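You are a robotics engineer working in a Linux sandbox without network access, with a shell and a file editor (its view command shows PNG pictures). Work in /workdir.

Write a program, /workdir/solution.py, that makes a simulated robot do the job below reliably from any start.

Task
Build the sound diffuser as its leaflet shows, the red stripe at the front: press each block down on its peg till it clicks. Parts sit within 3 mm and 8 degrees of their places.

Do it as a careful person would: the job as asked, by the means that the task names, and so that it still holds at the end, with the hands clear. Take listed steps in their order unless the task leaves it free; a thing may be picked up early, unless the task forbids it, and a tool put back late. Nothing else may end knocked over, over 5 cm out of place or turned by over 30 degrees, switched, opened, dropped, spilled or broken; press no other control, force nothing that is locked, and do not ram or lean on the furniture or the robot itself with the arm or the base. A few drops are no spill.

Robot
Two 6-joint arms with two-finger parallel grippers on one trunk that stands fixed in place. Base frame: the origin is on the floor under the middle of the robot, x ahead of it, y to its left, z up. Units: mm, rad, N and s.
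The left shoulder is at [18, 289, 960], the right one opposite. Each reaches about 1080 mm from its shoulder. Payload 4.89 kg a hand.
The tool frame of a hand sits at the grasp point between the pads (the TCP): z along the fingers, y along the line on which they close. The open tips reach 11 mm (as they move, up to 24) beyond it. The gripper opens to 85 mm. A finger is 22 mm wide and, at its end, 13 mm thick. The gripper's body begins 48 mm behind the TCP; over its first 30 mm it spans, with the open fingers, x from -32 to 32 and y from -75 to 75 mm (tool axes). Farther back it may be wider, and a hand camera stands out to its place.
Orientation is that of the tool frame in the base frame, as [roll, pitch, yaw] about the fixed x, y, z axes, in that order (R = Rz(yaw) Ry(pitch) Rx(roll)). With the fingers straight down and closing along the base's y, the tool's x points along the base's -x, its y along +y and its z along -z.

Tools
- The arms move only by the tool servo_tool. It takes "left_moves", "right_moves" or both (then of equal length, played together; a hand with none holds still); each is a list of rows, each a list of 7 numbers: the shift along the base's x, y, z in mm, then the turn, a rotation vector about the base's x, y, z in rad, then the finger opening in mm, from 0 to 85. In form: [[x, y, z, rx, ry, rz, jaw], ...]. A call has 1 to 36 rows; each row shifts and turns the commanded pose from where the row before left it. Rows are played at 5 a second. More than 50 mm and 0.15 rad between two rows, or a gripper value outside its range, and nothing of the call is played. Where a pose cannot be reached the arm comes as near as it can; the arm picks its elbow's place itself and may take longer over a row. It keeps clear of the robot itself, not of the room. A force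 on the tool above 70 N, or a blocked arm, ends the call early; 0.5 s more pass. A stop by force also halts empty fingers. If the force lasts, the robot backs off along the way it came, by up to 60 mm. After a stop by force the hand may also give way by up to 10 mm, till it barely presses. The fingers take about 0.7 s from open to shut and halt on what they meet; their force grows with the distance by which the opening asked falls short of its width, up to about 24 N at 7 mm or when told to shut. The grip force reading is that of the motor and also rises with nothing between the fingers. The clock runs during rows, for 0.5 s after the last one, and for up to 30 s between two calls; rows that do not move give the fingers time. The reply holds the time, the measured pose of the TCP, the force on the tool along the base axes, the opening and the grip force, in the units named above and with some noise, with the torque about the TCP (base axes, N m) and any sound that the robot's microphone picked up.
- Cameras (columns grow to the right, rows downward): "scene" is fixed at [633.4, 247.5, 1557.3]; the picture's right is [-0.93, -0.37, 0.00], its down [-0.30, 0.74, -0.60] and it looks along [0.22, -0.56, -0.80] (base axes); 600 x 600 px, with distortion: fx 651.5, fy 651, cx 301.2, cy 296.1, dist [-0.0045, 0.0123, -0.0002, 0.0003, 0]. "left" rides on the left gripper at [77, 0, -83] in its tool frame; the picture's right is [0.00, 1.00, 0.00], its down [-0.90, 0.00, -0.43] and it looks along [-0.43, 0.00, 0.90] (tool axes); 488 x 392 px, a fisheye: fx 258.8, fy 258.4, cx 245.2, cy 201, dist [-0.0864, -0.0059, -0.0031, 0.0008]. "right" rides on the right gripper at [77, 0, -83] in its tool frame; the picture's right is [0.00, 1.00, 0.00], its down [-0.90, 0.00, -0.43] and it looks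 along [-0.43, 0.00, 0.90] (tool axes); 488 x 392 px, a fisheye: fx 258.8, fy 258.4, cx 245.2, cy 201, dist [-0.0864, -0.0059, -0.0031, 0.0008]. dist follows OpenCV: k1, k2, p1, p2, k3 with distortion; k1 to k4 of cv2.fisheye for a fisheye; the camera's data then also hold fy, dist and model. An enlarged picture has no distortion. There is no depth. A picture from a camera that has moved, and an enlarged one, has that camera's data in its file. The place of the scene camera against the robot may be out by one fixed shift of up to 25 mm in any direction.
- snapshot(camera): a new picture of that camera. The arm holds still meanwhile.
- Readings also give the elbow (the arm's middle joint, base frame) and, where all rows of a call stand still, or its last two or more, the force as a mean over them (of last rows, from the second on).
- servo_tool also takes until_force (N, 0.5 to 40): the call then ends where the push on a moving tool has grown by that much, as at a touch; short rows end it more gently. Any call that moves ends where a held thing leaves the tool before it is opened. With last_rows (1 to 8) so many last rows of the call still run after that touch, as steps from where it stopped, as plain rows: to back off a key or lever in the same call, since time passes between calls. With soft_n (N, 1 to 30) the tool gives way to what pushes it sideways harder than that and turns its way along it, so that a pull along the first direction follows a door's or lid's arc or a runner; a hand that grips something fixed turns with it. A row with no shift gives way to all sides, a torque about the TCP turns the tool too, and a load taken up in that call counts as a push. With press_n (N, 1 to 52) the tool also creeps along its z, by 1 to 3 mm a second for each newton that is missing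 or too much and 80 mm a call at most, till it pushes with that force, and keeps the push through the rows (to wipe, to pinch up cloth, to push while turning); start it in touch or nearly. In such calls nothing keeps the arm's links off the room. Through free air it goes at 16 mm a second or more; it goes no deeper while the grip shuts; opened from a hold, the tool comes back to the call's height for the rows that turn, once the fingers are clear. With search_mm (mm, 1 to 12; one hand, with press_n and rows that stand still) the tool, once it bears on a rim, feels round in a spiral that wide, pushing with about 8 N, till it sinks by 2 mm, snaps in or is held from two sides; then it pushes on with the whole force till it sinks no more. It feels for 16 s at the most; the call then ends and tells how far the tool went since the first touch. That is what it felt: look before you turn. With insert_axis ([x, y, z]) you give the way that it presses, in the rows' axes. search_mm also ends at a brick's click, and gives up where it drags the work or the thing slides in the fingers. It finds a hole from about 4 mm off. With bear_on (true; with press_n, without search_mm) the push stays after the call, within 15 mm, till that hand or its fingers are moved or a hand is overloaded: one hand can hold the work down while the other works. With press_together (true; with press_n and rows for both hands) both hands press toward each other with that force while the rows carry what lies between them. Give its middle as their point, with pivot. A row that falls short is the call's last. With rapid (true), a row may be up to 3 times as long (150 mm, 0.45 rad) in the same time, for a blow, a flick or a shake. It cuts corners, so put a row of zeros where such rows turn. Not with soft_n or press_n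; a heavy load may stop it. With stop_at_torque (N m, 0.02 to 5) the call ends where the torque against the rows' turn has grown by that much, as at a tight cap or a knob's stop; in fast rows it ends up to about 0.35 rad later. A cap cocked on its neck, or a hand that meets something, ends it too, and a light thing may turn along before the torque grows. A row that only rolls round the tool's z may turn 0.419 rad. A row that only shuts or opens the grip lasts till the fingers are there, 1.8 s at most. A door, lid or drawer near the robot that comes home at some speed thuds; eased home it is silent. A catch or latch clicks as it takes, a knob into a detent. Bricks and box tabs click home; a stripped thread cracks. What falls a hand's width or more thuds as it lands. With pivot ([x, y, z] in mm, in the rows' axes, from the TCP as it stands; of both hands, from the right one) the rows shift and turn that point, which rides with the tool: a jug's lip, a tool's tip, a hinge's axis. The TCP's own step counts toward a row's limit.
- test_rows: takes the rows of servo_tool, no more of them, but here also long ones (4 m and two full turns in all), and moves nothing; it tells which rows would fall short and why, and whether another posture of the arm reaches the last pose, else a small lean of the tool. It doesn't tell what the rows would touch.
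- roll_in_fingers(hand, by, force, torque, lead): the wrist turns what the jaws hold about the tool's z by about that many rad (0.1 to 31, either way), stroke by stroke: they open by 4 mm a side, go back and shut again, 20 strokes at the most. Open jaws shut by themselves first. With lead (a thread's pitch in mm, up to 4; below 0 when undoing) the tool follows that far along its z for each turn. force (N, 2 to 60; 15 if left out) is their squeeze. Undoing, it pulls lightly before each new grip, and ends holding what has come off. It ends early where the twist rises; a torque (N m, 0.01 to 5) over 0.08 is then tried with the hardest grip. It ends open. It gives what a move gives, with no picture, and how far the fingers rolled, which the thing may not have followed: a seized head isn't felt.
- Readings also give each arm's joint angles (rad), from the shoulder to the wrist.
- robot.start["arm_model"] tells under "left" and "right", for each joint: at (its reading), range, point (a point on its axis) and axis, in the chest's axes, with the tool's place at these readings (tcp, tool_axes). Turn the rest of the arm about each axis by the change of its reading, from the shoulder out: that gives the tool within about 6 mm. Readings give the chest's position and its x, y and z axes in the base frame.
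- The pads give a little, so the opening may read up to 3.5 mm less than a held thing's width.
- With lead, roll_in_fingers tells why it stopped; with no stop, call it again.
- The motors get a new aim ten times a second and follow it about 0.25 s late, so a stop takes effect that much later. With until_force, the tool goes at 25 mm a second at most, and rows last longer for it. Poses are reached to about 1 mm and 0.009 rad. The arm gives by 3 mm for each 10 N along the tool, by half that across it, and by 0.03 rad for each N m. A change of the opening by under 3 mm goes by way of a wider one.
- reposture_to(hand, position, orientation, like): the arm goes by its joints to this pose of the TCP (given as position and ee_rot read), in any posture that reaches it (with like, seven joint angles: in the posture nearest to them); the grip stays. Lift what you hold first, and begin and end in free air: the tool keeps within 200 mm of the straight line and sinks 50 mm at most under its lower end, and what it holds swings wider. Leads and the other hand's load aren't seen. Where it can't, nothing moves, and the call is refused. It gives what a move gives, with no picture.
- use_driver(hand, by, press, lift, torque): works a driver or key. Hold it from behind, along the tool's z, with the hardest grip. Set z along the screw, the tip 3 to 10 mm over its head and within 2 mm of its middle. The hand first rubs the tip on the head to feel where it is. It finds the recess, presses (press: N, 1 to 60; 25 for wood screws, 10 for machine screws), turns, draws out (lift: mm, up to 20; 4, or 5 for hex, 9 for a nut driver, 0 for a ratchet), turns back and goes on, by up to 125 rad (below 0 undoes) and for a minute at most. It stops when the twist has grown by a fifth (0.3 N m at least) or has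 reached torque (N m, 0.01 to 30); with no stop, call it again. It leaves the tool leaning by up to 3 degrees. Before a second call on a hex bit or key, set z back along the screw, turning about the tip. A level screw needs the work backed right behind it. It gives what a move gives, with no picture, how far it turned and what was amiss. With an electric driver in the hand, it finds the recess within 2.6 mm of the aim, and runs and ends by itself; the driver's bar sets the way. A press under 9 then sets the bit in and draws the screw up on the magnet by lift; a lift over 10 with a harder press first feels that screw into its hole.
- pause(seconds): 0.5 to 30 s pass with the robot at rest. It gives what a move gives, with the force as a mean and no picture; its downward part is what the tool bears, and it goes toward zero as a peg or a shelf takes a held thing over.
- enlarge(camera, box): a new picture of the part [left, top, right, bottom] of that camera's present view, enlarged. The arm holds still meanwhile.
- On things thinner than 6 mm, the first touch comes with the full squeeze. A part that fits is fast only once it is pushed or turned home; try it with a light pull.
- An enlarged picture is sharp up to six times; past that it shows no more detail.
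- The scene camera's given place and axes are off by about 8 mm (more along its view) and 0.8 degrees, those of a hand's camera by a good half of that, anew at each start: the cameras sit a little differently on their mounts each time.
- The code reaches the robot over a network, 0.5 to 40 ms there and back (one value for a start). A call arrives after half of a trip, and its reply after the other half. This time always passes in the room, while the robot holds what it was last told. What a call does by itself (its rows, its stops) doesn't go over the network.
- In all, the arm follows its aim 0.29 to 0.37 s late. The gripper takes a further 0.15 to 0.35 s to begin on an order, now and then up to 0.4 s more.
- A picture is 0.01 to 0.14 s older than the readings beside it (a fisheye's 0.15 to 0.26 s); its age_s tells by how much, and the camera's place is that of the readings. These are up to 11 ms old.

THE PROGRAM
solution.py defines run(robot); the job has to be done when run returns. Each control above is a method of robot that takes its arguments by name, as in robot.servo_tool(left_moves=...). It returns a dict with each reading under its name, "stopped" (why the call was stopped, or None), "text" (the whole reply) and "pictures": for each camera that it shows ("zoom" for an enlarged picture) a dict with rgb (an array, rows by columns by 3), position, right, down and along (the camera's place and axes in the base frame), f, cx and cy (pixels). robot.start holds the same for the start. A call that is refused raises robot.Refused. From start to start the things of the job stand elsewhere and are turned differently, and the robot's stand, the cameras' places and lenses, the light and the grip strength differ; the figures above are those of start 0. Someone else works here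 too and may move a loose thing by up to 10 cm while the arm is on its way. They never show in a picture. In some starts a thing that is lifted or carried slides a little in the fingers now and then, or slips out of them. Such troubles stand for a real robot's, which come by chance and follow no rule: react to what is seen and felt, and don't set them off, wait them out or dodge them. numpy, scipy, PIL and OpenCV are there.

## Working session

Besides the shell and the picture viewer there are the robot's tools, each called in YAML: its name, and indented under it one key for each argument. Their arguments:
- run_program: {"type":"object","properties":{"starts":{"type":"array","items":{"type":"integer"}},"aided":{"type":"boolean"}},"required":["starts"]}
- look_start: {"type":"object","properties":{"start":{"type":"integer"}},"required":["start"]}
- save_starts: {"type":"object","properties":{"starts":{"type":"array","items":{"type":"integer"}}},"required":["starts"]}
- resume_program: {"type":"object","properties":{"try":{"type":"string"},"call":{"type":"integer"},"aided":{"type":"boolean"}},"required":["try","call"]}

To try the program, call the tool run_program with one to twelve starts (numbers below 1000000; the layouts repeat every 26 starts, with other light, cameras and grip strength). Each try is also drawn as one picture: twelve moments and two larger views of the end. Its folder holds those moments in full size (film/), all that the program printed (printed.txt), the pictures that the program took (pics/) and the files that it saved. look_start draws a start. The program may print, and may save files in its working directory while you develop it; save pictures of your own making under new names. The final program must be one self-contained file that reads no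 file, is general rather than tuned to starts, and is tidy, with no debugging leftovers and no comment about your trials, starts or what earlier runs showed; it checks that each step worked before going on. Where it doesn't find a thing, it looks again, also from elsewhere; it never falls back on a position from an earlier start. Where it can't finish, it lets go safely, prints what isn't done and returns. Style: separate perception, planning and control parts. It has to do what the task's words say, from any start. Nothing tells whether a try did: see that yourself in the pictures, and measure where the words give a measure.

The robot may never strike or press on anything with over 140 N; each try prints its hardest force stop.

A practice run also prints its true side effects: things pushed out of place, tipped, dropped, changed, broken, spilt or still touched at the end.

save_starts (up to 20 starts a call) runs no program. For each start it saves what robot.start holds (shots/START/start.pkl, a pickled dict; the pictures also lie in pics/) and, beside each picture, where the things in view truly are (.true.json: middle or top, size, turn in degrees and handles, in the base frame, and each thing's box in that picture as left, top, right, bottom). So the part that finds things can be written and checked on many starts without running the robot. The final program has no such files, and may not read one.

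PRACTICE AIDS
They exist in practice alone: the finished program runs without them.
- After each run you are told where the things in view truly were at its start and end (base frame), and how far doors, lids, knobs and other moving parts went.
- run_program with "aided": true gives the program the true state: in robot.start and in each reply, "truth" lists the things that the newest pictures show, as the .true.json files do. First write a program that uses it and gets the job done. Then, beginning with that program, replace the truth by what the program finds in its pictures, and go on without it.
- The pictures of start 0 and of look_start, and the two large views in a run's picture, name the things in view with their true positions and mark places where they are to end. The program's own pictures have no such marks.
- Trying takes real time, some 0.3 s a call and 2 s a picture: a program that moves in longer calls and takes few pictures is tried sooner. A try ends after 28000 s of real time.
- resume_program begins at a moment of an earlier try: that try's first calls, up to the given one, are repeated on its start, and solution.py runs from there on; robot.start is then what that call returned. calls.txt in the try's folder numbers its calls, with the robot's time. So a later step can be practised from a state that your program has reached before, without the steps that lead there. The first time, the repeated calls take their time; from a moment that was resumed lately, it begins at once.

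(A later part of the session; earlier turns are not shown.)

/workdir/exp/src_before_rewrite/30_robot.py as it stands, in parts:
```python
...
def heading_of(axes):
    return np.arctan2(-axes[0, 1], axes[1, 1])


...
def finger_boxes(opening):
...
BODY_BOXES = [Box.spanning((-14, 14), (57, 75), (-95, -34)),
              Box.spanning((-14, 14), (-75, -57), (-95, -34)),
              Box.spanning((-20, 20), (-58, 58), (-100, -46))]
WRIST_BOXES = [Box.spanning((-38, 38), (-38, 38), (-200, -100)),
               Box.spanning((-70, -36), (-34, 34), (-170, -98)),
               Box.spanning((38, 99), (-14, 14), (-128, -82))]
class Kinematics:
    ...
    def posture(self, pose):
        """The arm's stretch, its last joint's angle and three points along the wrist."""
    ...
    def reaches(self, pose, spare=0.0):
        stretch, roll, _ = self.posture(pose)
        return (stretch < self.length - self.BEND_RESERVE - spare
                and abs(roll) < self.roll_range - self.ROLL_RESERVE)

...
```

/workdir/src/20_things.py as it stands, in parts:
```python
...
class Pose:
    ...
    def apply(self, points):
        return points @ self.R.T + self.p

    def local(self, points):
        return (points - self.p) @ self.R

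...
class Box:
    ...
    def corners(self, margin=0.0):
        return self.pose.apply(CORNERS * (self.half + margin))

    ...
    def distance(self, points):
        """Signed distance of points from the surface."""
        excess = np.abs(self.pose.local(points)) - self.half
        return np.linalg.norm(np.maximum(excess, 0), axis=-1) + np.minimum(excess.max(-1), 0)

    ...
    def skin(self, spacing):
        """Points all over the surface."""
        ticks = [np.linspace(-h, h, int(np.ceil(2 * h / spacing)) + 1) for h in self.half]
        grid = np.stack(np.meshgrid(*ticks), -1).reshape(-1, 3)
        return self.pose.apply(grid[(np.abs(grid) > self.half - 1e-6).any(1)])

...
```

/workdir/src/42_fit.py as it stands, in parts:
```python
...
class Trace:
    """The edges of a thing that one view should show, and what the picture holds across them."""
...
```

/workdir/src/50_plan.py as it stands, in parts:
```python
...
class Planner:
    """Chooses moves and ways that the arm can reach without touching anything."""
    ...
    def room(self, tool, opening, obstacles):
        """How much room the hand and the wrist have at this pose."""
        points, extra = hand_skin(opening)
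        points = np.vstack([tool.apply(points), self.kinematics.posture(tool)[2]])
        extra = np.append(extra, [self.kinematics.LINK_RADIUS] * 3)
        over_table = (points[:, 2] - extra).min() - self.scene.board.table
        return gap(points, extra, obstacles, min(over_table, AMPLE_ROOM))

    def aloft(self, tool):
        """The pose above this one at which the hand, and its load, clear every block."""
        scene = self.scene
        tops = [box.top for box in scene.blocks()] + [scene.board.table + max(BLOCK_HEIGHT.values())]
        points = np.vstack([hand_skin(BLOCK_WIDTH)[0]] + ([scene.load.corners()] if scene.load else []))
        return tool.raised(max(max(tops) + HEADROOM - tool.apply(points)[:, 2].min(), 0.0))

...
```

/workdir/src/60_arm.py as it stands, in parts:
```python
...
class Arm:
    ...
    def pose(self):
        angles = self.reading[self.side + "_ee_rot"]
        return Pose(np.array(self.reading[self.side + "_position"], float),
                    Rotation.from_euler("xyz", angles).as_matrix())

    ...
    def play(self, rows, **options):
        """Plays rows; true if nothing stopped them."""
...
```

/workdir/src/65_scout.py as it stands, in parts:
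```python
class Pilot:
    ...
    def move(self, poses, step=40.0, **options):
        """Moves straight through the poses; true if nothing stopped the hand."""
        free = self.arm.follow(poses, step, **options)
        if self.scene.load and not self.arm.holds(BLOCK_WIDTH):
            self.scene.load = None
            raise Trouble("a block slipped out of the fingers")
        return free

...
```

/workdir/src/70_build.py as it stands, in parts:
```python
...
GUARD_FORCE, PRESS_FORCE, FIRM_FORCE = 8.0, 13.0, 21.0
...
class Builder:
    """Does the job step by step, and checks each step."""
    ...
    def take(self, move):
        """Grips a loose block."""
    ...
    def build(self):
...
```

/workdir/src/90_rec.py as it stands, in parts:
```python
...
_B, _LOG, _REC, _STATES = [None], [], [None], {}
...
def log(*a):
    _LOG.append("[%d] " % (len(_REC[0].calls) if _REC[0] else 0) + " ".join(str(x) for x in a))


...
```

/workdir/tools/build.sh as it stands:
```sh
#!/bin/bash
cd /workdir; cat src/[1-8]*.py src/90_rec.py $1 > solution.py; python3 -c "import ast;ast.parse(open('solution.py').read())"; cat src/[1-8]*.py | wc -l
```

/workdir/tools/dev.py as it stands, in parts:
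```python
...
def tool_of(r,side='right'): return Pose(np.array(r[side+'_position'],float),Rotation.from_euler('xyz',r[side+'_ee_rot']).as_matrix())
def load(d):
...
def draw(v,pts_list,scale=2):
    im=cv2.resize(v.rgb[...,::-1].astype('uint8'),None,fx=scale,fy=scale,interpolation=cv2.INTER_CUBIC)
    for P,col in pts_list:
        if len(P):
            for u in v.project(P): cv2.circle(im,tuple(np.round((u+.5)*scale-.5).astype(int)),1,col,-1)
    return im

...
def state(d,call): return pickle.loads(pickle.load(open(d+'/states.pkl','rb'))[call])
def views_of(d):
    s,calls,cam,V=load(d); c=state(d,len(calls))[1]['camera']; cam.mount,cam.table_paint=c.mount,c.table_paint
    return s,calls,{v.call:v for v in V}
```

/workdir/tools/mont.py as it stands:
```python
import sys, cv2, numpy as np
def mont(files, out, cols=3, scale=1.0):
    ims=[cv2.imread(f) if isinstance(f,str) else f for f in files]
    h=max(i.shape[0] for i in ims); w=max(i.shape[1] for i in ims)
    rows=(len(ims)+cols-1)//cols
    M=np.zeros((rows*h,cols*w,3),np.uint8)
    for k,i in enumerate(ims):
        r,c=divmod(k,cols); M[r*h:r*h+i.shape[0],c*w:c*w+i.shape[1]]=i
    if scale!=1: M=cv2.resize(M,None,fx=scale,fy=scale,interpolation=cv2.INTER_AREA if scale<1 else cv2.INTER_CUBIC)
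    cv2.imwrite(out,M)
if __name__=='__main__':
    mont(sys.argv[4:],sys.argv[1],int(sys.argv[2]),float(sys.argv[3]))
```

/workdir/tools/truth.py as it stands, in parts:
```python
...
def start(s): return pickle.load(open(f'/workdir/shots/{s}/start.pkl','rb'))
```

```bash
cd /workdir && cat > exp/x6.py <<'EOF'
def experiment(robot):
    b=Builder(robot); arm=b.arm
    rng=np.random.default_rng(int(abs(robot.start['right_position'][0])*100))
    plan={int(k):str(rng.choice(['travel','travel','travel','hover','thread'])) for k in rng.choice(np.arange(1,13),2,replace=False)}
    log('PLAN',plan); count=[0]; play=arm.play; take=b.take
    def take2(move):
        take(move); count[0]+=bool(move.peg)
    def play2(rows,**options):
        phase=plan.get(count[0]) if b.scene.load else None
        step=max(np.linalg.norm(r[:3]) for r in rows) if rows else 0
        if (phase=='travel' and step>20) or (phase=='hover' and 5<step<10.1 and not options) or (phase=='thread' and options.get('until_force')==PRESS_FORCE):
            del plan[count[0]]
            k=int(rng.integers(1,max(len(rows)-2,2)))
            log('DROP',phase,k,len(rows),b.scene.load.colour)
            rows=[list(r) for r in rows[:k]]; rows[-1][6]=47.; rows+=[[0,0,0,0,0,0,47.]]*3+[[0,0,0,0,0,0,0.]]*2
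            if phase!='travel': rows=rows[:-2]
            play(rows); arm.aim=arm.pose
            arm.reading=dict(arm.reading,stopped='left the tool')
            if phase!='travel': arm.jaw=47.
            return False
        return play(rows,**options)
    arm.play=play2; b.take=take2
    global _state
    def _state():
        _STATES[len(_REC[0].calls)] = _pickle.dumps(({"scene": b.scene, "in_doubt": b.in_doubt},{k: v for k, v in b.arm.__dict__.items() if k not in ("robot", "reading","play")}))
    b.build()
EOF
tools/build.sh exp/x6.py
```

```text
1768
```

run_program:
  starts: [11,12,13,15,16,17]
  aided: true

```text
start 11: the program ran to its end; ended at 1460 s after 563 calls; force stops 0; side effects: tile orange on the floor; picture: runs/021_start11/film.png
truly, at the start (base frame, mm): grey diffuser board middle [760.0, -187.0, 756.0], turned -92.0 degrees; cream diffuser block middle [740.0, -36.0, 755.0], turned -107.0 degrees; cream diffuser block middle [720.0, -390.0, 755.0], turned -114.0 degrees; cream diffuser block middle [706.0, 71.0, 755.0], turned -69.0 degrees; orange diffuser block middle [623.0, -305.0, 767.0], turned -88.0 degrees; orange diffuser block middle [911.0, -76.0, 767.0], turned -63.0 degrees; orange diffuser block middle [790.0, -409.0, 767.0], turned -84.0 degrees; teal diffuser block middle [775.0, 68.0, 780.0], turned -7.0 degrees; teal diffuser block middle [905.0, -255.0, 780.0], turned -120.0 degrees; teal diffuser block middle [916.0, -180.0, 780.0], turned -119.0 degrees; brown diffuser block middle [933.0, -377.0, 792.0], turned -102.0 degrees; brown diffuser block middle [853.0, 61.0, 792.0], turned -93.0 degrees; brown diffuser block middle [855.0, -381.0, 792.0], turned -57.0 degrees; address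 label middle [742.0, 175.0, 815.0], turned -90.0 degrees; label feeder middle [786.0, 175.0, 777.0], turned -90.0 degrees; teal mailer right inner wall middle [753.0, 311.0, 741.0], turned to 0.0 degrees (shut 90.0, open 0.0)
truly, at the end (base frame, mm): grey diffuser board middle [760.0, -187.0, 756.0], turned -92.0 degrees; cream diffuser block middle [808.0, -168.0, 773.0], turned -92.0 degrees; cream diffuser block middle [766.0, -208.0, 773.0], turned -91.0 degrees; cream diffuser block middle [727.0, -125.0, 773.0], turned -92.0 degrees; orange diffuser block middle [805.0, -249.0, 786.0], turned -92.0 degrees; orange diffuser block middle [725.0, -206.0, 786.0], turned -91.0 degrees; orange diffuser block middle [391.0, -380.0, 20.0], turned 9.0 degrees; teal diffuser block middle [775.0, 68.0, 780.0], turned -7.0 degrees; teal diffuser block middle [905.0, -255.0, 780.0], turned -120.0 degrees; teal diffuser block middle [916.0, -180.0, 780.0], turned -119.0 degrees; brown diffuser block middle [933.0, -377.0, 792.0], turned -102.0 degrees; brown diffuser block middle [853.0, 61.0, 792.0], turned -93.0 degrees; brown diffuser block middle [855.0, -381.0, 792.0], turned -57.0 degrees; diffuser leaflet middle [1106.0, -188.0, 873.0], turned -80.0 degrees; teal mailer right front ear middle [669.0, 391.0, 741.0], turned to -0.0 degrees (shut 90.0, open 0.0); teal mailer front wall middle [668.0, 500.0, 741.0], turned to 0.0 degrees (shut 90.0, open 0.0)
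truly, parts that move: teal mailer right inner wall turns from 90 (shut) to 0 (open) degrees: 0 at the start, 0 to 0 on the way, 0 at the end; teal mailer right front ear turns from 90 (shut) to 0 (open) degrees: -0 at the start, -0 to -0 on the way, -0 at the end; teal mailer front wall turns from 90 (shut) to 0 (open) degrees: 0 at the start, 0 to 0 on the way, 0 at the end
Looking again: a block slipped out of the fingers.
Looking again: a block slipped out of the fingers.
Looking again: a block is not where it was.
Looking again: no orange block can be brought to its peg.
Looking again: no orange block can be brought to its peg.
Looking again: no orange block can be brought to its peg.
Looking again: no orange block can be brought to its peg.
Looking again: no orange block can be brought to its peg.
Looking again: no orange block can be brought to its peg.
Looking again: no orange block can be brought to its peg.
Looking again: no orange block can be brought to its peg.
Looking again: no orange block can be brought to its peg.
built 5 5

start 12: the program ran to its end; ended at 1554 s after 744 calls; force stops 0; side effects: none; picture: runs/021_start12/film.png
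truly, at the start (base frame, mm): grey diffuser board middle [891.0, -370.0, 756.0], turned -178.0 degrees; cream diffuser block middle [682.0, -204.0, 755.0], turned -160.0 degrees; cream diffuser block middle [641.0, -487.0, 755.0], turned -64.0 degrees; cream diffuser block middle [638.0, -128.0, 755.0], turned -64.0 degrees; orange diffuser block middle [742.0, -478.0, 767.0], turned -118.0 degrees; orange diffuser block middle [762.0, -229.0, 767.0], turned -48.0 degrees; orange diffuser block middle [780.0, -575.0, 767.0], turned -101.0 degrees; teal diffuser block middle [795.0, -104.0, 780.0], turned -61.0 degrees; teal diffuser block middle [675.0, -385.0, 780.0], turned -68.0 degrees; teal diffuser block middle [841.0, -208.0, 780.0], turned 16.0 degrees; brown diffuser block middle [920.0, -578.0, 792.0], turned -84.0 degrees; brown diffuser block middle [962.0, -202.0, 792.0], turned 165.0 degrees; brown diffuser block middle [884.0, -500.0, 792.0], turned -101.0 degrees; address label middle [742.0, 25.0, 815.0], turned -90.0 degrees; label feeder middle [786.0, 25.0, 777.0], turned -90.0 degrees; teal mailer right front ear middle [669.0, 241.0, 741.0], turned to -0.0 degrees (shut 90.0, open 0.0)
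truly, at the end (base frame, mm): grey diffuser board middle [889.0, -371.0, 756.0], turned -178.0 degrees; cream diffuser block middle [949.0, -334.0, 773.0], turned 93.0 degrees; cream diffuser block middle [912.0, -417.0, 773.0], turned -87.0 degrees; cream diffuser block middle [869.0, -378.0, 773.0], turned 92.0 degrees; orange diffuser block middle [867.0, -337.0, 786.0], turned -177.0 degrees; orange diffuser block middle [951.0, -374.0, 786.0], turned -87.0 degrees; orange diffuser block middle [830.0, -420.0, 786.0], turned -88.0 degrees; teal diffuser block middle [908.0, -335.0, 798.0], turned -87.0 degrees; teal diffuser block middle [952.0, -415.0, 798.0], turned -88.0 degrees; teal diffuser block middle [828.0, -380.0, 798.0], turned 92.0 degrees; brown diffuser block middle [910.0, -376.0, 811.0], turned -177.0 degrees; brown diffuser block middle [827.0, -339.0, 811.0], turned 93.0 degrees; brown diffuser block middle [871.0, -419.0, 811.0], turned -87.0 degrees; diffuser leaflet middle [1151.0, -351.0, 873.0], turned -91.0 degrees; teal mailer front wall middle [668.0, 350.0, 741.0], turned to 0.0 degrees (shut 90.0, open 0.0); teal mailer left front ear middle [669.0, 459.0, 741.0], turned to -0.0 degrees (shut 90.0, open 0.0)
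truly, parts that move: teal mailer right front ear turns from 90 (shut) to 0 (open) degrees: -0 at the start, -0 to -0 on the way, -0 at the end; teal mailer front wall turns from 90 (shut) to 0 (open) degrees: 0 at the start, 0 to 0 on the way, 0 at the end; teal mailer left front ear turns from 90 (shut) to 0 (open) degrees: -0 at the start, -0 to -0 on the way, -0 at the end; teal mailer right inner wall turns from 90 (shut) to 0 (open) degrees: 0 at the start, 0 to 0 on the way, 0 at the end
Looking again: a block slipped out of the fingers.
Looking again: the fingers did not close on a block.
Looking again: a block has been moved.
Looking again: a block is not where it was.
Looking again: a block slipped out of the fingers.
Looking again: a block slipped out of the fingers.
Looking again: a block has been moved.
built 12 12

start 13: the program ran to its end; ended at 897 s after 519 calls; force stops 0; side effects: none; picture: runs/021_start13/film.png
truly, at the start (base frame, mm): grey diffuser board middle [822.0, -254.0, 756.0], turned -89.0 degrees; cream diffuser block middle [764.0, -106.0, 755.0], turned -109.0 degrees; cream diffuser block middle [693.0, -497.0, 755.0], turned -97.0 degrees; cream diffuser block middle [656.0, -93.0, 755.0], turned -108.0 degrees; orange diffuser block middle [660.0, -386.0, 767.0], turned -69.0 degrees; orange diffuser block middle [682.0, -209.0, 767.0], turned 161.0 degrees; orange diffuser block middle [762.0, -488.0, 767.0], turned -66.0 degrees; teal diffuser block middle [773.0, -28.0, 780.0], turned -91.0 degrees; teal diffuser block middle [764.0, -411.0, 780.0], turned 127.0 degrees; teal diffuser block middle [971.0, -187.0, 780.0], turned -71.0 degrees; brown diffuser block middle [963.0, -387.0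, 792.0], turned -46.0 degrees; brown diffuser block middle [904.0, 23.0, 792.0], turned -102.0 degrees; brown diffuser block middle [877.0, -443.0, 792.0], turned -109.0 degrees; address label middle [742.0, 125.0, 815.0], turned -90.0 degrees; label feeder middle [786.0, 125.0, 777.0], turned -90.0 degrees; teal mailer right inner wall middle [753.0, 261.0, 741.0], turned to 0.0 degrees (shut 90.0, open 0.0)
truly, at the end (base frame, mm): grey diffuser board middle [820.0, -255.0, 756.0], turned -88.0 degrees; cream diffuser block middle [784.0, -194.0, 773.0], turned -178.0 degrees; cream diffuser block middle [827.0, -275.0, 773.0], turned -89.0 degrees; cream diffuser block middle [866.0, -233.0, 773.0], turned -88.0 degrees; orange diffuser block middle [869.0, -315.0, 786.0], turned -88.0 degrees; orange diffuser block middle [786.0, -276.0, 786.0], turned -178.0 degrees; orange diffuser block middle [825.0, -193.0, 786.0], turned 2.0 degrees; teal diffuser block middle [828.0, -316.0, 798.0], turned -88.0 degrees; teal diffuser block middle [865.0, -192.0, 798.0], turned -178.0 degrees; teal diffuser block middle [785.0, -235.0, 798.0], turned 1.0 degrees; brown diffuser block middle [826.0, -234.0, 811.0], turned -178.0 degrees; brown diffuser block middle [787.0, -317.0, 811.0], turned -89.0 degrees; brown diffuser block middle [867.0, -274.0, 811.0], turned -88.0 degrees; diffuser leaflet middle [1145.0, -272.0, 873.0], turned -90.0 degrees; teal mailer front wall middle [668.0, 450.0, 741.0], turned to 0.0 degrees (shut 90.0, open 0.0); teal mailer right front ear middle [669.0, 341.0, 741.0], turned to -0.0 degrees (shut 90.0, open 0.0)
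truly, parts that move: teal mailer right inner wall turns from 90 (shut) to 0 (open) degrees: 0 at the start, 0 to 0 on the way, 0 at the end; teal mailer front wall turns from 90 (shut) to 0 (open) degrees: 0 at the start, 0 to 0 on the way, 0 at the end; teal mailer right front ear turns from 90 (shut) to 0 (open) degrees: -0 at the start, -0 to -0 on the way, -0 at the end; teal mailer left front ear turns from 90 (shut) to 0 (open) degrees: -0 at the start, -0 to -0 on the way, -0 at the end
Looking again: a block slipped out of the fingers.
Looking again: a block has been moved.
Looking again: a block has been moved.
Looking again: a block slipped out of the fingers.
Looking again: a block has been moved.
built 12 12

start 15: the program ran to its end; ended at 3918 s after 1381 calls; force stops 0; side effects: tile cream on the floor; picture: runs/021_start15/film.png
truly, at the start (base frame, mm): grey diffuser board middle [743.0, -219.0, 756.0], turned -94.0 degrees; cream diffuser block middle [719.0, -42.0, 755.0], turned -62.0 degrees; cream diffuser block middle [738.0, -377.0, 755.0], turned 42.0 degrees; cream diffuser block middle [762.0, 61.0, 755.0], turned -108.0 degrees; orange diffuser block middle [828.0, -361.0, 767.0], turned -85.0 degrees; orange diffuser block middle [818.0, -13.0, 767.0], turned -84.0 degrees; orange diffuser block middle [804.0, -445.0, 767.0], turned -75.0 degrees; teal diffuser block middle [861.0, 67.0, 780.0], turned -68.0 degrees; teal diffuser block middle [902.0, -336.0, 780.0], turned -61.0 degrees; teal diffuser block middle [954.0, -130.0, 780.0], turned -114.0 degrees; brown diffuser block middle [939.0, -447.0, 792.0], turned -79.0 degrees; brown diffuser block middle [953.0, 25.0, 792.0], turned 132.0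 degrees; brown diffuser block middle [904.0, -237.0, 792.0], turned 51.0 degrees; address label middle [792.0, 175.0, 815.0], turned -90.0 degrees; label feeder middle [836.0, 175.0, 777.0], turned -90.0 degrees; teal mailer right inner wall middle [803.0, 311.0, 741.0], turned to 0.0 degrees (shut 90.0, open 0.0)
truly, at the end (base frame, mm): grey diffuser board middle [743.0, -218.0, 756.0], turned -94.0 degrees; cream diffuser block middle [1014.0, -57.0, 760.0], turned -129.0 degrees; cream diffuser block middle [748.0, -239.0, 773.0], turned 86.0 degrees; cream diffuser block middle [1125.0, -651.0, 15.0], turned 145.0 degrees; orange diffuser block middle [828.0, -361.0, 767.0], turned -85.0 degrees; orange diffuser block middle [818.0, -13.0, 767.0], turned -84.0 degrees; orange diffuser block middle [804.0, -445.0, 767.0], turned -75.0 degrees; teal diffuser block middle [861.0, 67.0, 780.0], turned -68.0 degrees; teal diffuser block middle [902.0, -336.0, 780.0], turned -61.0 degrees; teal diffuser block middle [961.0, -85.0, 777.0], turned -76.0 degrees; brown diffuser block middle [939.0, -447.0, 792.0], turned -79.0 degrees; brown diffuser block middle [733.0, -375.0, 792.0], turned 94.0 degrees; brown diffuser block middle [707.0, -48.0, 792.0], turned 120.0 degrees; diffuser leaflet middle [1147.0, -189.0, 873.0], turned -81.0 degrees; teal mailer right front ear middle [719.0, 391.0, 741.0], turned to -0.0 degrees (shut 90.0, open 0.0)
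truly, parts that move: teal mailer right inner wall turns from 90 (shut) to 0 (open) degrees: 0 at the start, 0 to 0 on the way, 0 at the end; teal mailer right front ear turns from 90 (shut) to 0 (open) degrees: -0 at the start, -0 to -0 on the way, -0 at the end
Looking again: a block slipped out of the fingers.
Looking again: a block has been moved.
Looking again: a block slipped out of the fingers.
Looking again: a block has been moved.
Looking again: a block has been moved.
Looking again: a block slipped out of the fingers.
Looking again: a block slipped out of the fingers.
Looking again: no cream block can be brought to its peg.
Looking again: no cream block can be brought to its peg.
Looking again: a block has been moved.
Looking again: a block has been moved.
Looking again: no cream block can be brought to its peg.
built 1 1

start 16: the program ran to its end; ended at 459 s after 207 calls; force stops 0; side effects: tile cream is still touched; picture: runs/021_start16/film.png
truly, at the start (base frame, mm): grey diffuser board middle [830.0, -198.0, 756.0], turned -75.0 degrees; cream diffuser block middle [663.0, -128.0, 755.0], turned -27.0 degrees; cream diffuser block middle [659.0, -428.0, 755.0], turned 164.0 degrees; cream diffuser block middle [649.0, 48.0, 755.0], turned -57.0 degrees; orange diffuser block middle [676.0, -269.0, 767.0], turned -81.0 degrees; orange diffuser block middle [765.0, -27.0, 767.0], turned -77.0 degrees; orange diffuser block middle [689.0, -355.0, 767.0], turned -110.0 degrees; teal diffuser block middle [787.0, 46.0, 780.0], turned -79.0 degrees; teal diffuser block middle [803.0, -366.0, 780.0], turned -76.0 degrees; teal diffuser block middle [893.0, -28.0, 780.0], turned -25.0 degrees; brown diffuser block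 middle [940.0, -434.0, 792.0], turned -90.0 degrees; brown diffuser block middle [867.0, 72.0, 792.0], turned -94.0 degrees; brown diffuser block middle [925.0, -370.0, 792.0], turned -96.0 degrees; address label middle [742.0, 175.0, 815.0], turned -90.0 degrees; label feeder middle [786.0, 175.0, 777.0], turned -90.0 degrees; teal mailer right inner wall middle [753.0, 311.0, 741.0], turned to 0.0 degrees (shut 90.0, open 0.0)
truly, at the end (base frame, mm): grey diffuser board middle [832.0, -198.0, 756.0], turned -75.0 degrees; cream diffuser block middle [783.0, -147.0, 773.0], turned 15.0 degrees; cream diffuser block middle [872.0, -166.0, 773.0], turned 105.0 degrees; cream diffuser block middle [651.0, -176.0, 1080.0], turned 131.0 degrees; orange diffuser block middle [676.0, -269.0, 767.0], turned -81.0 degrees; orange diffuser block middle [652.0, -64.0, 767.0], turned -149.0 degrees; orange diffuser block middle [689.0, -355.0, 767.0], turned -110.0 degrees; teal diffuser block middle [787.0, 46.0, 780.0], turned -79.0 degrees; teal diffuser block middle [803.0, -366.0, 780.0], turned -76.0 degrees; teal diffuser block middle [893.0, -28.0, 780.0], turned -25.0 degrees; brown diffuser block middle [940.0, -434.0, 792.0], turned -90.0 degrees; brown diffuser block middle [867.0, 72.0, 792.0], turned -94.0 degrees; brown diffuser block middle [925.0, -370.0, 792.0], turned -96.0 degrees; teal mailer right front ear middle [669.0, 391.0, 741.0], turned to -0.0 degrees (shut 90.0, open 0.0); teal mailer front wall middle [668.0, 500.0, 741.0], turned to 0.0 degrees (shut 90.0, open 0.0)
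truly, parts that move: teal mailer right inner wall turns from 90 (shut) to 0 (open) degrees: 0 at the start, 0 to 0 on the way, 0 at the end; teal mailer right front ear turns from 90 (shut) to 0 (open) degrees: -0 at the start, -0 to -0 on the way, -0 at the end; teal mailer front wall turns from 90 (shut) to 0 (open) degrees: 0 at the start, 0 to 0 on the way, 0 at the end
Looking again: a block slipped out of the fingers.
Looking again: a block is not where it was.
Looking again: there is no free way for the arm.
Looking again: there is no place to look from.
Looking again: there is no place to look from.
Looking again: there is no place to look from.
Looking again: there is no place to look from.
Looking again: there is no place to look from.
Looking again: there is no place to look from.
Looking again: there is no place to look from.
Looking again: there is no place to look from.
Looking again: there is no place to look from.
built 2 2

start 17: the program ran to its end; ended at 802 s after 415 calls; force stops 0; side effects: tile brown is still touched; picture: runs/021_start17/film.png
truly, at the start (base frame, mm): grey diffuser board middle [761.0, -300.0, 756.0], turned -92.0 degrees; cream diffuser block middle [793.0, -148.0, 755.0], turned -111.0 degrees; cream diffuser block middle [752.0, -529.0, 755.0], turned -91.0 degrees; cream diffuser block middle [680.0, -96.0, 755.0], turned -90.0 degrees; orange diffuser block middle [672.0, -466.0, 767.0], turned 132.0 degrees; orange diffuser block middle [906.0, -258.0, 767.0], turned -54.0 degrees; orange diffuser block middle [816.0, -500.0, 767.0], turned 135.0 degrees; teal diffuser block middle [832.0, -37.0, 780.0], turned -65.0 degrees; teal diffuser block middle [909.0, -354.0, 780.0],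 turned -86.0 degrees; teal diffuser block middle [868.0, -110.0, 780.0], turned -102.0 degrees; brown diffuser block middle [967.0, -458.0, 792.0], turned -76.0 degrees; brown diffuser block middle [965.0, -110.0, 792.0], turned -103.0 degrees; brown diffuser block middle [890.0, -462.0, 792.0], turned -179.0 degrees; address label middle [742.0, 75.0, 815.0], turned -90.0 degrees; label feeder middle [786.0, 75.0, 777.0], turned -90.0 degrees; teal mailer right inner wall middle [753.0, 211.0, 741.0], turned to 0.0 degrees (shut 90.0, open 0.0)
truly, at the end (base frame, mm): grey diffuser board middle [761.0, -300.0, 756.0], turned -92.0 degrees; cream diffuser block middle [729.0, -238.0, 773.0], turned -92.0 degrees; cream diffuser block middle [809.0, -281.0, 773.0], turned -92.0 degrees; cream diffuser block middle [767.0, -321.0, 773.0], turned -92.0 degrees; orange diffuser block middle [726.0, -319.0, 786.0], turned 178.0 degrees; orange diffuser block middle [806.0, -363.0, 786.0], turned -92.0 degrees; orange diffuser block middle [841.0, -436.0, 760.0], turned -171.0 degrees; teal diffuser block middle [832.0, -37.0, 780.0], turned -65.0 degrees; teal diffuser block middle [909.0, -354.0, 780.0], turned -86.0 degrees; teal diffuser block middle [868.0, -110.0, 780.0], turned -102.0 degrees; brown diffuser block middle [967.0, -458.0, 792.0], turned -76.0 degrees; brown diffuser block middle [965.0, -110.0, 792.0], turned -103.0 degrees; brown diffuser block middle [905.0, -457.0, 793.0], turned -168.0 degrees; diffuser leaflet middle [1146.0, -196.0, 873.0], turned -88.0 degrees; teal mailer front wall middle [668.0, 400.0, 741.0], turned to 0.0 degrees (shut 90.0, open 0.0); teal mailer left front ear middle [669.0, 508.0, 741.0], turned to -0.0 degrees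 (shut 90.0, open 0.0)
truly, parts that move: teal mailer right inner wall turns from 90 (shut) to 0 (open) degrees: 0 at the start, 0 to 0 on the way, 0 at the end; teal mailer front wall turns from 90 (shut) to 0 (open) degrees: 0 at the start, 0 to 0 on the way, 0 at the end; teal mailer left front ear turns from 90 (shut) to 0 (open) degrees: -0 at the start, -0 to -0 on the way, -0 at the end; teal mailer right front ear turns from 90 (shut) to 0 (open) degrees: -0 at the start, -0 to -0 on the way, -0 at the end
Looking again: a block slipped out of the fingers.
Looking again: a block slipped out of the fingers.
Looking again: the hand met something on its way down to a block.
Looking again: the hand met something on its way down to a block.
Looking again: the hand met something on its way down to a block.
Looking again: the hand met something on its way down to a block.
Looking again: the hand met something on its way down to a block.
Looking again: the hand met something on its way down to a block.
Looking again: the hand met something on its way down to a block.
Looking again: the hand met something on its way down to a block.
Looking again: the hand met something on its way down to a block.
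Looking again: the hand met something on its way down to a block.
built 5 5
```

```bash
cd /workdir; cat > tools/lg.sh <<'EOF'
#!/bin/bash
# usage: lg.sh folder [pattern] [width]
grep -v "^\[[0-9]*\]     [a-z]* \[" runs/$1/log.txt | grep -v "   home\|the force on the tool changed\|socket [a-z]* 0.00 -0\|socket [a-z]* 0.00 0.00" | sed 's/array(//g; s/np.float64//g; s/  */ /g' | grep -E "${2:-.}" | cut -c1-${3:-150}
EOF
for n in 11 16; do echo == $n; tools/lg.sh 021_start$n "PLAN|DROP|TROUBLE|stock|close|stopped|heard [^s]|take|move tilt|real|left" 170 | head -42; done
```

```text
== 11
[0] PLAN {6: 'hover', 4: 'travel'}
[21] stock 12 0 [ 760.28 -186.95 758.06] []
[23] take cream [ 720.28 -390.55 755.06] [ 0.16 -1.13 0. ] M(1.00 1.00 78)
[23] move tilt 0.00 58.0 (1, 2)
[47] take cream [739.79 -35.34 755.06] [0.11 0.34 0. ] M(0.92 1.00 78)
[47] move tilt 0.00 58.0 (2, 1)
[69] take cream [705.66 70.8 755.06] [-0.37 -0.03 0. ] M(0.92 1.00 78)
[69] move tilt 0.35 49.0 (0, 0)
[93] take orange [ 622.7 -304.8 767.56] [-0.14 -0.05 0. ] M(1.00 1.00 94)
[93] move tilt 0.00 58.0 (2, 3)
[99] DROP travel 2 11 orange
[100] TROUBLE a block slipped out of the fingers
[113] stock 9 3 [ 760.3 -186.74 758.06] []
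[115] take orange [ 621.58 -306.04 767.56] [ 0.32 -0.33 0. ] M(1.00 1.00 94)
[115] move tilt 0.00 58.0 (2, 3)
[140] take orange [ 789.97 -408.42 767.56] [0.46 0.23 0. ] M(1.00 1.00 94)
[140] move tilt 0.00 58.0 (0, 2)
[148] DROP hover 4 10 orange
[149] heard thud
[149] TROUBLE a block slipped out of the fingers
[162] stock 8 4 [ 760.51 -186.68 758.06] []
[164] take orange [910.52 -75.61 767.56] [ 0.1 -0.05 0. ] M(1.00 1.00 94)
[164] move tilt 0.20 58.0 (0, 2)
[188] take orange [918.59 -68.31 767.56] [8.19 7.31 0. ] M(0.15 0.00 94)
[188] TROUBLE a block is not where it was
[207] close orange [ 728.9 -204.12 828.45] 0.01 3 M(0.39 0.48 340)
[225] close orange [ 729.57 -200.52 829.08] 0.07 3 M(0.40 0.56 315)
[231] close orange [ 805.13 -249.23 767.56] 1.00 3 M(0.67 0.84 133)
[231] stock 6 5 [ 760.41 -187.04 758.06] []
[231] TROUBLE no orange block can be brought to its peg
[250] close orange [ 806.07 -241.06 830.4 ] -0.04 3 M(0.44 0.59 369)
[256] close orange [ 727.94 -196.59 828.51] 0.10 3 M(0.38 0.57 369)
[274] close orange [ 805.65 -249.47 767.56] 1.00 3 M(0.68 0.87 133)
[280] close orange [ 728.26 -194.94 825.28] -0.84 3 M(0.41 0.54 335)
[280] stock 6 5 [ 760.48 -187.06 758.06] []
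[280] TROUBLE no orange block can be brought to its peg
[299] close orange [ 728.36 -208.54 830.61] 0.13 3 M(0.37 0.57 340)
[317] close orange [ 725.56 -200.24 832.54] -0.06 3 M(0.40 0.56 345)
[323] close orange [ 805.59 -249.53 767.56] 1.00 3 M(0.66 0.85 146)
[323] stock 6 5 [ 760.41 -187.01 758.06] []
[323] TROUBLE no orange block can be brought to its peg
[342] close orange [ 729.18 -198.85 828.56] -0.01 3 M(0.39 0.55 340)
== 16
[0] PLAN {12: 'hover', 1: 'hover'}
[21] stock 12 0 [ 830.51 -197.57 757.95] []
[23] take cream [647.34 48.23 754.95] [-0.79 0.18 0. ] M(0.82 1.00 78)
[23] move tilt 0.00 58.0 (0, 0)
[32] DROP hover 8 12 cream
[33] TROUBLE a block slipped out of the fingers
[47] stock 12 0 [ 830.56 -197.57 757.95] []
[49] take cream [ 663.11 -127.11 754.95] [-0.18 0.36 0. ] M(0.85 1.00 78)
[49] move tilt 0.00 58.0 (0, 0)
[70] take cream [ 658.81 -427.96 754.95] [-0.38 -1.18 0. ] M(0.94 1.00 66)
[70] move tilt 0.00 58.0 (2, 1)
[94] take cream [ 654.31 -435.22 754.95] [-5.01 -8.41 0. ] M(0.12 1.00 78)
[94] TROUBLE a block is not where it was
[113] stock 10 2 [ 831.66 -197.2 757.95] [('cream', [773.5 , -69.54, 759.95]), [-0.92, -0.39, -0. ]))]
[115] take orange [764.94 -22.42 767.45] [-0.62 -0.44 0. ] M(1.00 0.94 87)
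[115] move tilt 0.00 58.0 ([648. , -66. , 767.45]), (1.0))
[126] left [652. -64.4 796. ] [ 0.5 -0.1 0. ]
[148] close cream [773.39 -69.73 759.95] 0.00 3 M(0.84 1.00 276)
[154] stock 10 2 [ 832.06 -197.21 757.95] [('cream', [773.39, -69.73, 759.95]), [-0.91, -0.41, -0. ]))]
[156] take cream [773.2 -69.6 759.95] [-0.19 0.13 0. ] M(0.92 1.00 78)
[156] move tilt 0.20 49.0 ([ 648. , -174. , 759.95]), (2.220446049250313e-16))
[167] left [ 653. -175. 783.2] [-0.2 0.9 0.2]
[189] stock 10 2 [ 831.8 -197.42 757.95] [('cream', [ 649.3 , -176.19, 759.95]), [-0.92, -0.39, 0. ]))]
[191] take cream [ 650.53 -176.5 759.95] [ 1.24 -0.31 0. ] M(0.92 1.00 78)
[191] move tilt 0.79 58.0 ([ 648. , -174. , 754.95]), (1.0))
[197] TROUBLE there is no free way for the arm
[199] TROUBLE there is no place to look from
[200] TROUBLE there is no place to look from
[201] TROUBLE there is no place to look from
[202] TROUBLE there is no place to look from
[203] TROUBLE there is no place to look from
[204] TROUBLE there is no place to look from
[205] TROUBLE there is no place to look from
[206] TROUBLE there is no place to look from
[207] TROUBLE there is no place to look from
[207] real 615 cpu 132
```

```bash
cd /workdir && for n in 17; do echo == $n; tools/lg.sh 021_start$n "PLAN|DROP|TROUBLE|stock|close|stopped|heard [^s]|take|move tilt|real|left" 190 | sed -n '10,30p'; done; echo == 15;  tools/lg.sh 021_start15 "PLAN|DROP|TROUBLE|stock|stopped|heard [^s]|take|move tilt|real|left|held" 190 | head -70
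```

```text
== 17
[98] take orange [ 672.14 -466.46 768.08] [ 0.2 -1.2 0. ] M(1.00 1.00 94)
[98] move tilt 0.00 58.0 (0, 2)
[123] take orange [ 906.02 -258.05 768.08] [-0.02 0.16 0. ] M(1.00 1.00 94)
[123] move tilt 0.00 58.0 (2, 3)
[130] stopped stopped in row 8 (right hand): the held thing left the tool; the commanded pose is now the measured one [-0.2 1.6 0.4]
[130] TROUBLE a block slipped out of the fingers
[143] stock 8 4 [ 762.11 -300.32 758.58] []
[145] take orange [ 906.39 -257.31 768.08] [ 0.42 -0.38 0. ] M(1.00 1.00 94)
[145] move tilt 0.00 58.0 (2, 3)
[169] take orange [ 815.61 -499.51 768.08] [0.43 0.66 0. ] M(1.00 1.00 94)
[169] move tilt 0.00 58.0 (1, 0)
[175] DROP travel 3 14 orange
[176] TROUBLE a block slipped out of the fingers
[195] stock 7 5 [ 761.51 -299.78 758.58] [('orange', [ 840.99, -435.87, 760.58]), [0.99, 0.17, 0. ]))]
[197] take orange [ 841.83 -436.11 760.58] [ 0.84 -0.24 0. ] M(0.90 1.00 94)
[197] move tilt 0.20 58.0 ([ 720. , -510. , 760.58]), (2.220446049250313e-16))
[199] TROUBLE the hand met something on its way down to a block
[219] stock 7 5 [ 761.47 -299.6 758.58] [('orange', [ 841.06, -435.66, 760.58]), [0.99, 0.16, 0. ]))]
[221] take orange [ 842.15 -435.52 760.58] [1.09 0.14 0. ] M(0.84 1.00 94)
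[221] move tilt 0.20 58.0 ([ 744. , -510. , 760.58]), (2.220446049250313e-16))
[223] TROUBLE the hand met something on its way down to a block
== 15
[0] PLAN {1: 'travel', 5: 'travel'}
[21] stock 12 0 [ 743.39 -218.2 758.47] []
[23] take cream [718.88 -41.67 755.47] [ 0.14 -0.08 0. ] M(0.94 1.00 78)
[23] move tilt 0.00 58.0 (1, 2)
[29] held [ 0.88 -0.23 0.68] [-1.87 -0.22 3.29] M(0.94 1.00 59)
[29] DROP travel 5 11 cream
[30] heard thud
[30] TROUBLE a block slipped out of the fingers
[43] stock 12 0 [ 743.44 -218.09 758.47] []
[45] take cream [ 738.08 -376.95 755.47] [ 0.45 -0.55 0. ] M(0.90 1.00 78)
[45] move tilt 0.00 58.0 (1, 2)
[49] held [0.26 0.75 0.72] [-0.78 -6.94 -3.21] M(0.99 1.00 58)
[51] held [-0.17 0.03 0.11] [ 0.74 3.65 -1.8 ] M(0.94 1.00 58)
[54] held [-0.03 -0.04 0. ] [-0.86 1.55 0.2 ] M(0.95 1.00 58)
[67] take cream [761.41 61.45 755.47] [-0.06 -0.14 0. ] M(0.97 1.00 78)
[67] move tilt 0.00 58.0 (2, 1)
[73] held [0.27 0.37 1.1 ] [-0.13 -6.97 -1.17] M(0.98 0.99 58)
[75] held [ 0.33 0.09 -0.11] [-3.04 23.53 -0.98] M(0.90 1.00 59)
[76] TROUBLE a block has been moved
[88] heard thud
[88] stopped stopped in row 9 (right hand): the held thing left the tool; the commanded pose is now the measured one [-0.06 -1.41 0.1 ]
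[88] TROUBLE a block slipped out of the fingers
[117] stock 11 1 [ 743.5 -218.43 758.47] [('cream', [655.57, -72.3 , 755.47]), [ 0., 0., -1.])), ('cream', [1112.84, 315.8 , 780.06]), [-0.43, 0. , -0.9 ]))]
[119] take cream [655.26 -71.74 755.47] [-0.31 0.56 0. ] M(0.92 1.00 36)
[119] move tilt 0.98 58.0 ([708. , -42. , 760.47]), (2.220446049250313e-16))
[125] held [-0.33 0.83 0.31] [ 0.2 13.69 9.75] M(0.98 1.00 48)
[127] held [ 0.03 0.01 -0.49] [ -0.06 -13.93 1.79] M(1.00 0.99 49)
[130] left [722.2 -44.1 780.3] [-0.3 0.6 0. ]
[158] stock 11 1 [ 743.28 -218.36 758.47] [('cream', [704.97, -40.04, 760.47]), [-0.98, 0.22, 0. ])), ('cream', [705. , -40.04, 760.47]), [-0.98, 0.22, 0. ]))]
[160] take cream [705.8 -39.84 760.47] [0.83 0.2 0. ] M(0.94 1.00 60)
[160] move tilt 0.79 58.0 ([ 732. , -378. , 755.47]), (1.0))
[166] held [0.78 0.76 3.26] [-2.72 5.27 -0.38] M(0.73 0.99 33)
[168] held [-3.59 -0.44 -2.87] [ 1.55 -3.73 -2.93] M(0.94 1.00 36)
[169] TROUBLE a block has been moved
[238] stock 9 1 [ 743.49 -218.43 758.47] []
[240] held [-3.2 1.91 3.39] [-0.57 31.64 1.4 ] M(0.74 1.00 42)
[243] left [716.9 -62.8 779. ] [ 0.6 0.8 -0.4]
[259] stock 11 1 [ 743.4 -218.23 758.47] []
[261] take cream [703.54 -40.62 755.47] [0.17 0.26 0. ] M(0.98 1.00 78)
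[261] move tilt 0.00 58.0 (2, 1)
[266] held [0.26 0.77 1.32] [ 7.96 -9.25 -4.06] M(0.92 1.00 57)
[268] held [ 0.13 -0.01 -0.07] [ 1.23 14.56 -7.58] M(0.96 1.00 59)
[269] TROUBLE a block has been moved
[327] stopped stopped in row 16 (right hand): the held thing left the tool; the commanded pose is now the measured one [0.3 1.1 0.9]
[327] TROUBLE a block slipped out of the fingers
[362] stock 11 1 [ 743.31 -218.11 758.47] [('cream', [1008.06, -59.14, 760.47]), [1. , 0.09, 0. ])), ('cream', [1140.23, 314.72, 766. ]), [ 0.45, -0.03, 0.89]))]
[364] take teal [ 953.84 -129.49 780.47] [0.03 0.5 0. ] M(1.00 1.00 112)
[364] move tilt 0.35 58.0 ([708. , -42. , 780.47]), (1.0))
[370] held [-0.24 -0.26 1.07] [-1.99 4.35 -0.22] M(1.00 1.00 89)
[372] held [ 0.04 -0.01 -0.1 ] [-0.11 -3.23 -1.27] M(0.99 1.00 91)
[375] left [704.9 -45.1 820.5] [0.7 0. 0.5]
[403] stock 11 1 [ 743.26 -218.34 758.47] [('cream', [1007.54, -59.2 , 760.47]), [0.99, 0.13, 0. ])), ('cream', [1007.83, -59.47, 760.47]), [0.99, 0.11, 0. ]))]
[405] take brown [953.19 25.06 792.97] [0.07 0.26 0. ] M(0.98 0.93 128)
[405] move tilt 0.65 58.0 ([ 732. , -378. , 792.97]), (1.0))
[411] held [-0.9 0.55 0.77] [-1.46 6.98 0.44] M(0.98 0.74 115)
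[413] held [ 0.33 0.07 -0. ] [ 0.13 -3.98 2.55] M(0.96 0.67 115)
[416] left [ 726.3 -375.9 843.8] [ 0.4 1.1 -0.1]
[444] stock 11 1 [ 743.43 -218.14 758.47] [('cream', [1007.71, -59.22, 760.47]), [0.99, 0.12, 0. ])), ('cream', [1007.89, -59.38, 760.47]), [0.99, 0.1 , 0. ]))]
[446] take teal [708.45 -42.59 780.47] [-0.11 0.14 0. ] M(1.00 1.00 112)
[446] move tilt 0.20 58.0 ([ 912. , -102. , 780.47]), (1.0))
[452] held [-0.07 0.24 1.03] [ 1.42 5.66 -3.49] M(0.99 1.00 91)
[454] held [ 0.02 0. -0.04] [-0.08 -2.64 -0.21] M(1.00 1.00 91)
[457] left [908.5 -99.6 821.6] [0.9 0.1 0.8]
[485] stock 11 1 [ 743.41 -218.4 758.47] [('cream', [1007.81, -59.19, 760.47]), [0.99, 0.11, 0. ])), ('cream', [1007.59, -59.14, 760.47]), [0.99, 0.12, 0. ]))]
[487] take teal [912.09 -98.31 780.47] [0.43 0.51 0. ] M(1.00 1.00 112)
[487] move tilt 0.20 58.0 ([708. , -42. , 780.47]), (1.0))
[493] held [-0.36 1.05 1.11] [-3.91 4.65 0.05] M(0.99 1.00 91)
[495] held [0.08 0.01 0. ] [ 0.19 -1.04 -0.05] M(1.00 1.00 91)
[498] left [706.9 -41.7 821.6] [ 0.1 0.5 -0.5]
[526] stock 11 1 [ 743.39 -218.39 758.47] [('cream', [1007.9 , -59.33, 760.47]), [0.99, 0.12, 0. ])), ('cream', [1007.84, -59.25, 760.47]), [0.99, 0.13, 0. ]))]
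```

```bash
cd /workdir && grep -h " close " runs/021_start*/log.txt | awk '{print $3,$(NF-4),$(NF-3),$(NF-2),$(NF-1),$NF, $4,$5,$6}' | sort -k4 -r | head -14; grep -A6 "^\[197\] take" runs/021_start17/log.txt | cut -c1-220; cat > exp/t16.py <<'EOF'
exec(open('/workdir/tools/dev.py').read())
d='runs/021_start17'; s,calls,V=views_of(d)
for c in (199,223):
    own,arm=state(d,c); sc=own['scene']; r=calls[c-1][2]; tool=tool_of(r); print(calls[c-1][0],len(calls[c-1][1]['right_moves']),r['stopped'][:40],tool.p,tool.R[:,2],r['right_force'],r['right_ft_torque'],r['right_opening'])
    for b in sc.loose:
        parts=finger_boxes(r['right_opening'])+BODY_BOXES+WRIST_BOXES
        g=[b.distance(tool.apply(p.skin(3))).min() for p in parts]
        if min(g)<25: print(b.colour,b.pose.p,np.argmin(g),min(g), tool.local(b.corners())[b.corners()[:,2]>b.pose.p[2]])
cv2.imwrite('view/a.png',np.hstack([draw(V[197],[(Trace(V[197],b,[]).points,(0,255,0)) for b in state(d,199)[0]['scene'].loose],1),draw(V[221],[],1)]))
EOF
python3 exp/t16.py
```

```text
the not close on a block fingers did not
cream 1.00 3 M(0.97 0.92 276) [ 751.58 -528.95
cream 1.00 3 M(0.94 1.00 276) [ 620.16 -239.31
cream -0.00 3 M(0.93 1.00 297) [ 924.91 -304.64
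cream 1.00 3 M(0.93 1.00 276) [ 620.14 -239.23
cream 1.00 3 M(0.88 1.00 276) [ 634.89 -147.87
brown 1.00 3 M(0.87 0.81 522) [ 920.15 -578.38
cream 0.00 3 M(0.84 1.00 276) [773.39 -69.73 759.95]
cream 0.00 3 M(0.83 1.00 276) [1036.14 -324.86 760.11]
cream 0.89 1 M(0.73 0.97 99) [1140.23 314.72 766.
cream -0.90 1 M(0.72 0.95 99) [1110.5 314.52 781.54]
cream 0.73 3 M(0.72 0.92 47) [1151.96 -345.09 850.03]
cream 0.07 3 M(0.71 0.91 161) [1109.92 -394.98 752.92]
cream -0.04 1 M(0.70 0.97 10) [1165.27 342.45 783.34]
[197] take orange [ 841.83 -436.11  760.58] [ 0.84 -0.24  0.  ] M(0.90 1.00 94)
[197]   others [M(1.00 0.59 48), M(1.00 0.75 87)]
[197]   move tilt 0.20 58.0 (array([ 720.  , -510.  ,  760.58]), np.float64(2.220446049250313e-16))
[197]    home [ 2.79 -0.44  0.  ] [  3.1    2.89 -11.75]
[199] stopped stopped in row 15 (right hand): the force on the tool changed by as much as was asked; the commanded pose now  [-0.7  0.8  1.8]
[199] TROUBLE the hand met something on its way down to a block
[213]   relocate M(0.88 0.93 2830)
servo_tool 23 stopped in row 15 (right hand): the forc [ 861.7 -433.1  829. ] [-0.19 -0.03 -0.98] [-0.7, 0.8, 1.8] [-0.05, -0.08, 0.03] 58.6
servo_tool 23 stopped in row 15 (right hand): the forc [ 863.9 -431.9  829.1] [-0.19 -0.03 -0.98] [-2.0, 0.8, 1.4] [-0.05, -0.01, -0.03] 58.3
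```

View /workdir/view/a.png

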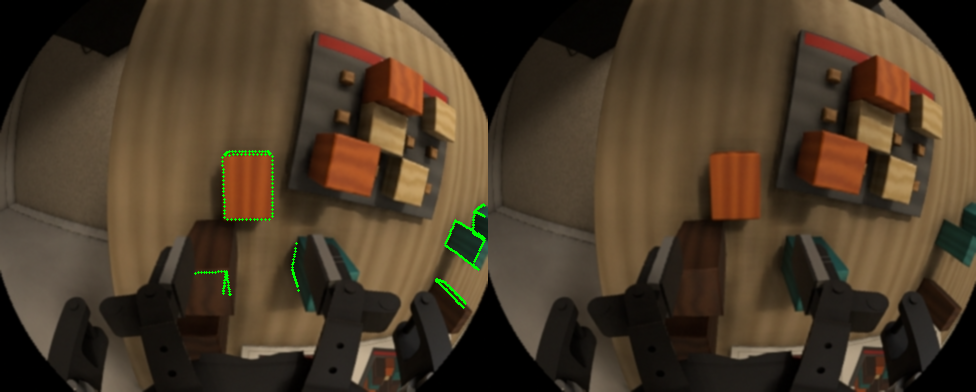

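```bash
cd /workdir && cat > exp/t16.py <<'EOF'
exec(open('/workdir/tools/dev.py').read())
d='runs/021_start16'
for c in (196,199):
    own,arm=state(d,c); sc=own['scene']; kin=arm['kinematics']; P=Planner(kin,sc); aim=arm['aim']
    print(aim.p,aim.R[:,2],heading_of(aim.R),kin.posture(aim)[:2],kin.length,kin.roll_range,kin.reaches(aim),sc.load.pose.p)
    print([(f.pose.p,f.half) for f in sc.fixtures])
    up=P.aloft(aim); print(up.p,kin.posture(up)[:2],kin.reaches(up),P.room(up,0.0,sc.fixtures))
EOF
python3 exp/t16.py; sed -n '/def tip_reach/,/^def finger/p' src/30_robot.py
```

```text
def tip_reach(opening):
    """How far the finger tips stand beyond the TCP."""
    return np.sqrt(57.15 ** 2 - (opening / 2 - 5.7) ** 2) - 33.2


def finger_boxes(opening):Traceback (most recent call last):
  File "/workdir/exp/t16.py", line 5, in <module>
    print(aim.p,aim.R[:,2],heading_of(aim.R),kin.posture(aim)[:2],kin.length,kin.roll_range,kin.reaches(aim),sc.load.pose.p)
                                                                                                             ^^^^^^^^^^^^
AttributeError: 'NoneType' object has no attribute 'pose'
```

```bash
cd /workdir && sed -i 's/(196,199)/(197,199)/' exp/t16.py && python3 exp/t16.py
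```

```text
[ 635.56 -181.11  774.71] [ 0.67  0.25 -0.7 ] -2.78230409775008 (np.float64(369.15587289205587), np.float64(2.9599994624639994)) 816.9952587473026 3.05433 False [ 0.03  0.55 23.57]
[(array([1073.23, -182.54,  870.81]), array([210. , 148.5,   1. ])), (array([770.64, 175.25, 777.45]), array([74. , 62. , 39.5]))]
[ 635.56 -181.11  897.57] (np.float64(360.98264167776614), np.float64(2.9599994624639994)) False 7.0
[ 635.54 -181.05  897.53] [ 0.67  0.25 -0.7 ] -2.78230409775008 (np.float64(360.98349381643055), np.float64(2.960102428308309)) 816.9952587473026 3.05433 False [-0.09  0.56 23.22]
[(array([1073.23, -182.54,  870.81]), array([210. , 148.5,   1. ])), (array([770.64, 175.25, 777.45]), array([74. , 62. , 39.5]))]
[ 635.54 -181.05  897.53] (np.float64(360.98349381643055), np.float64(2.960102428308309)) False 7.0
```

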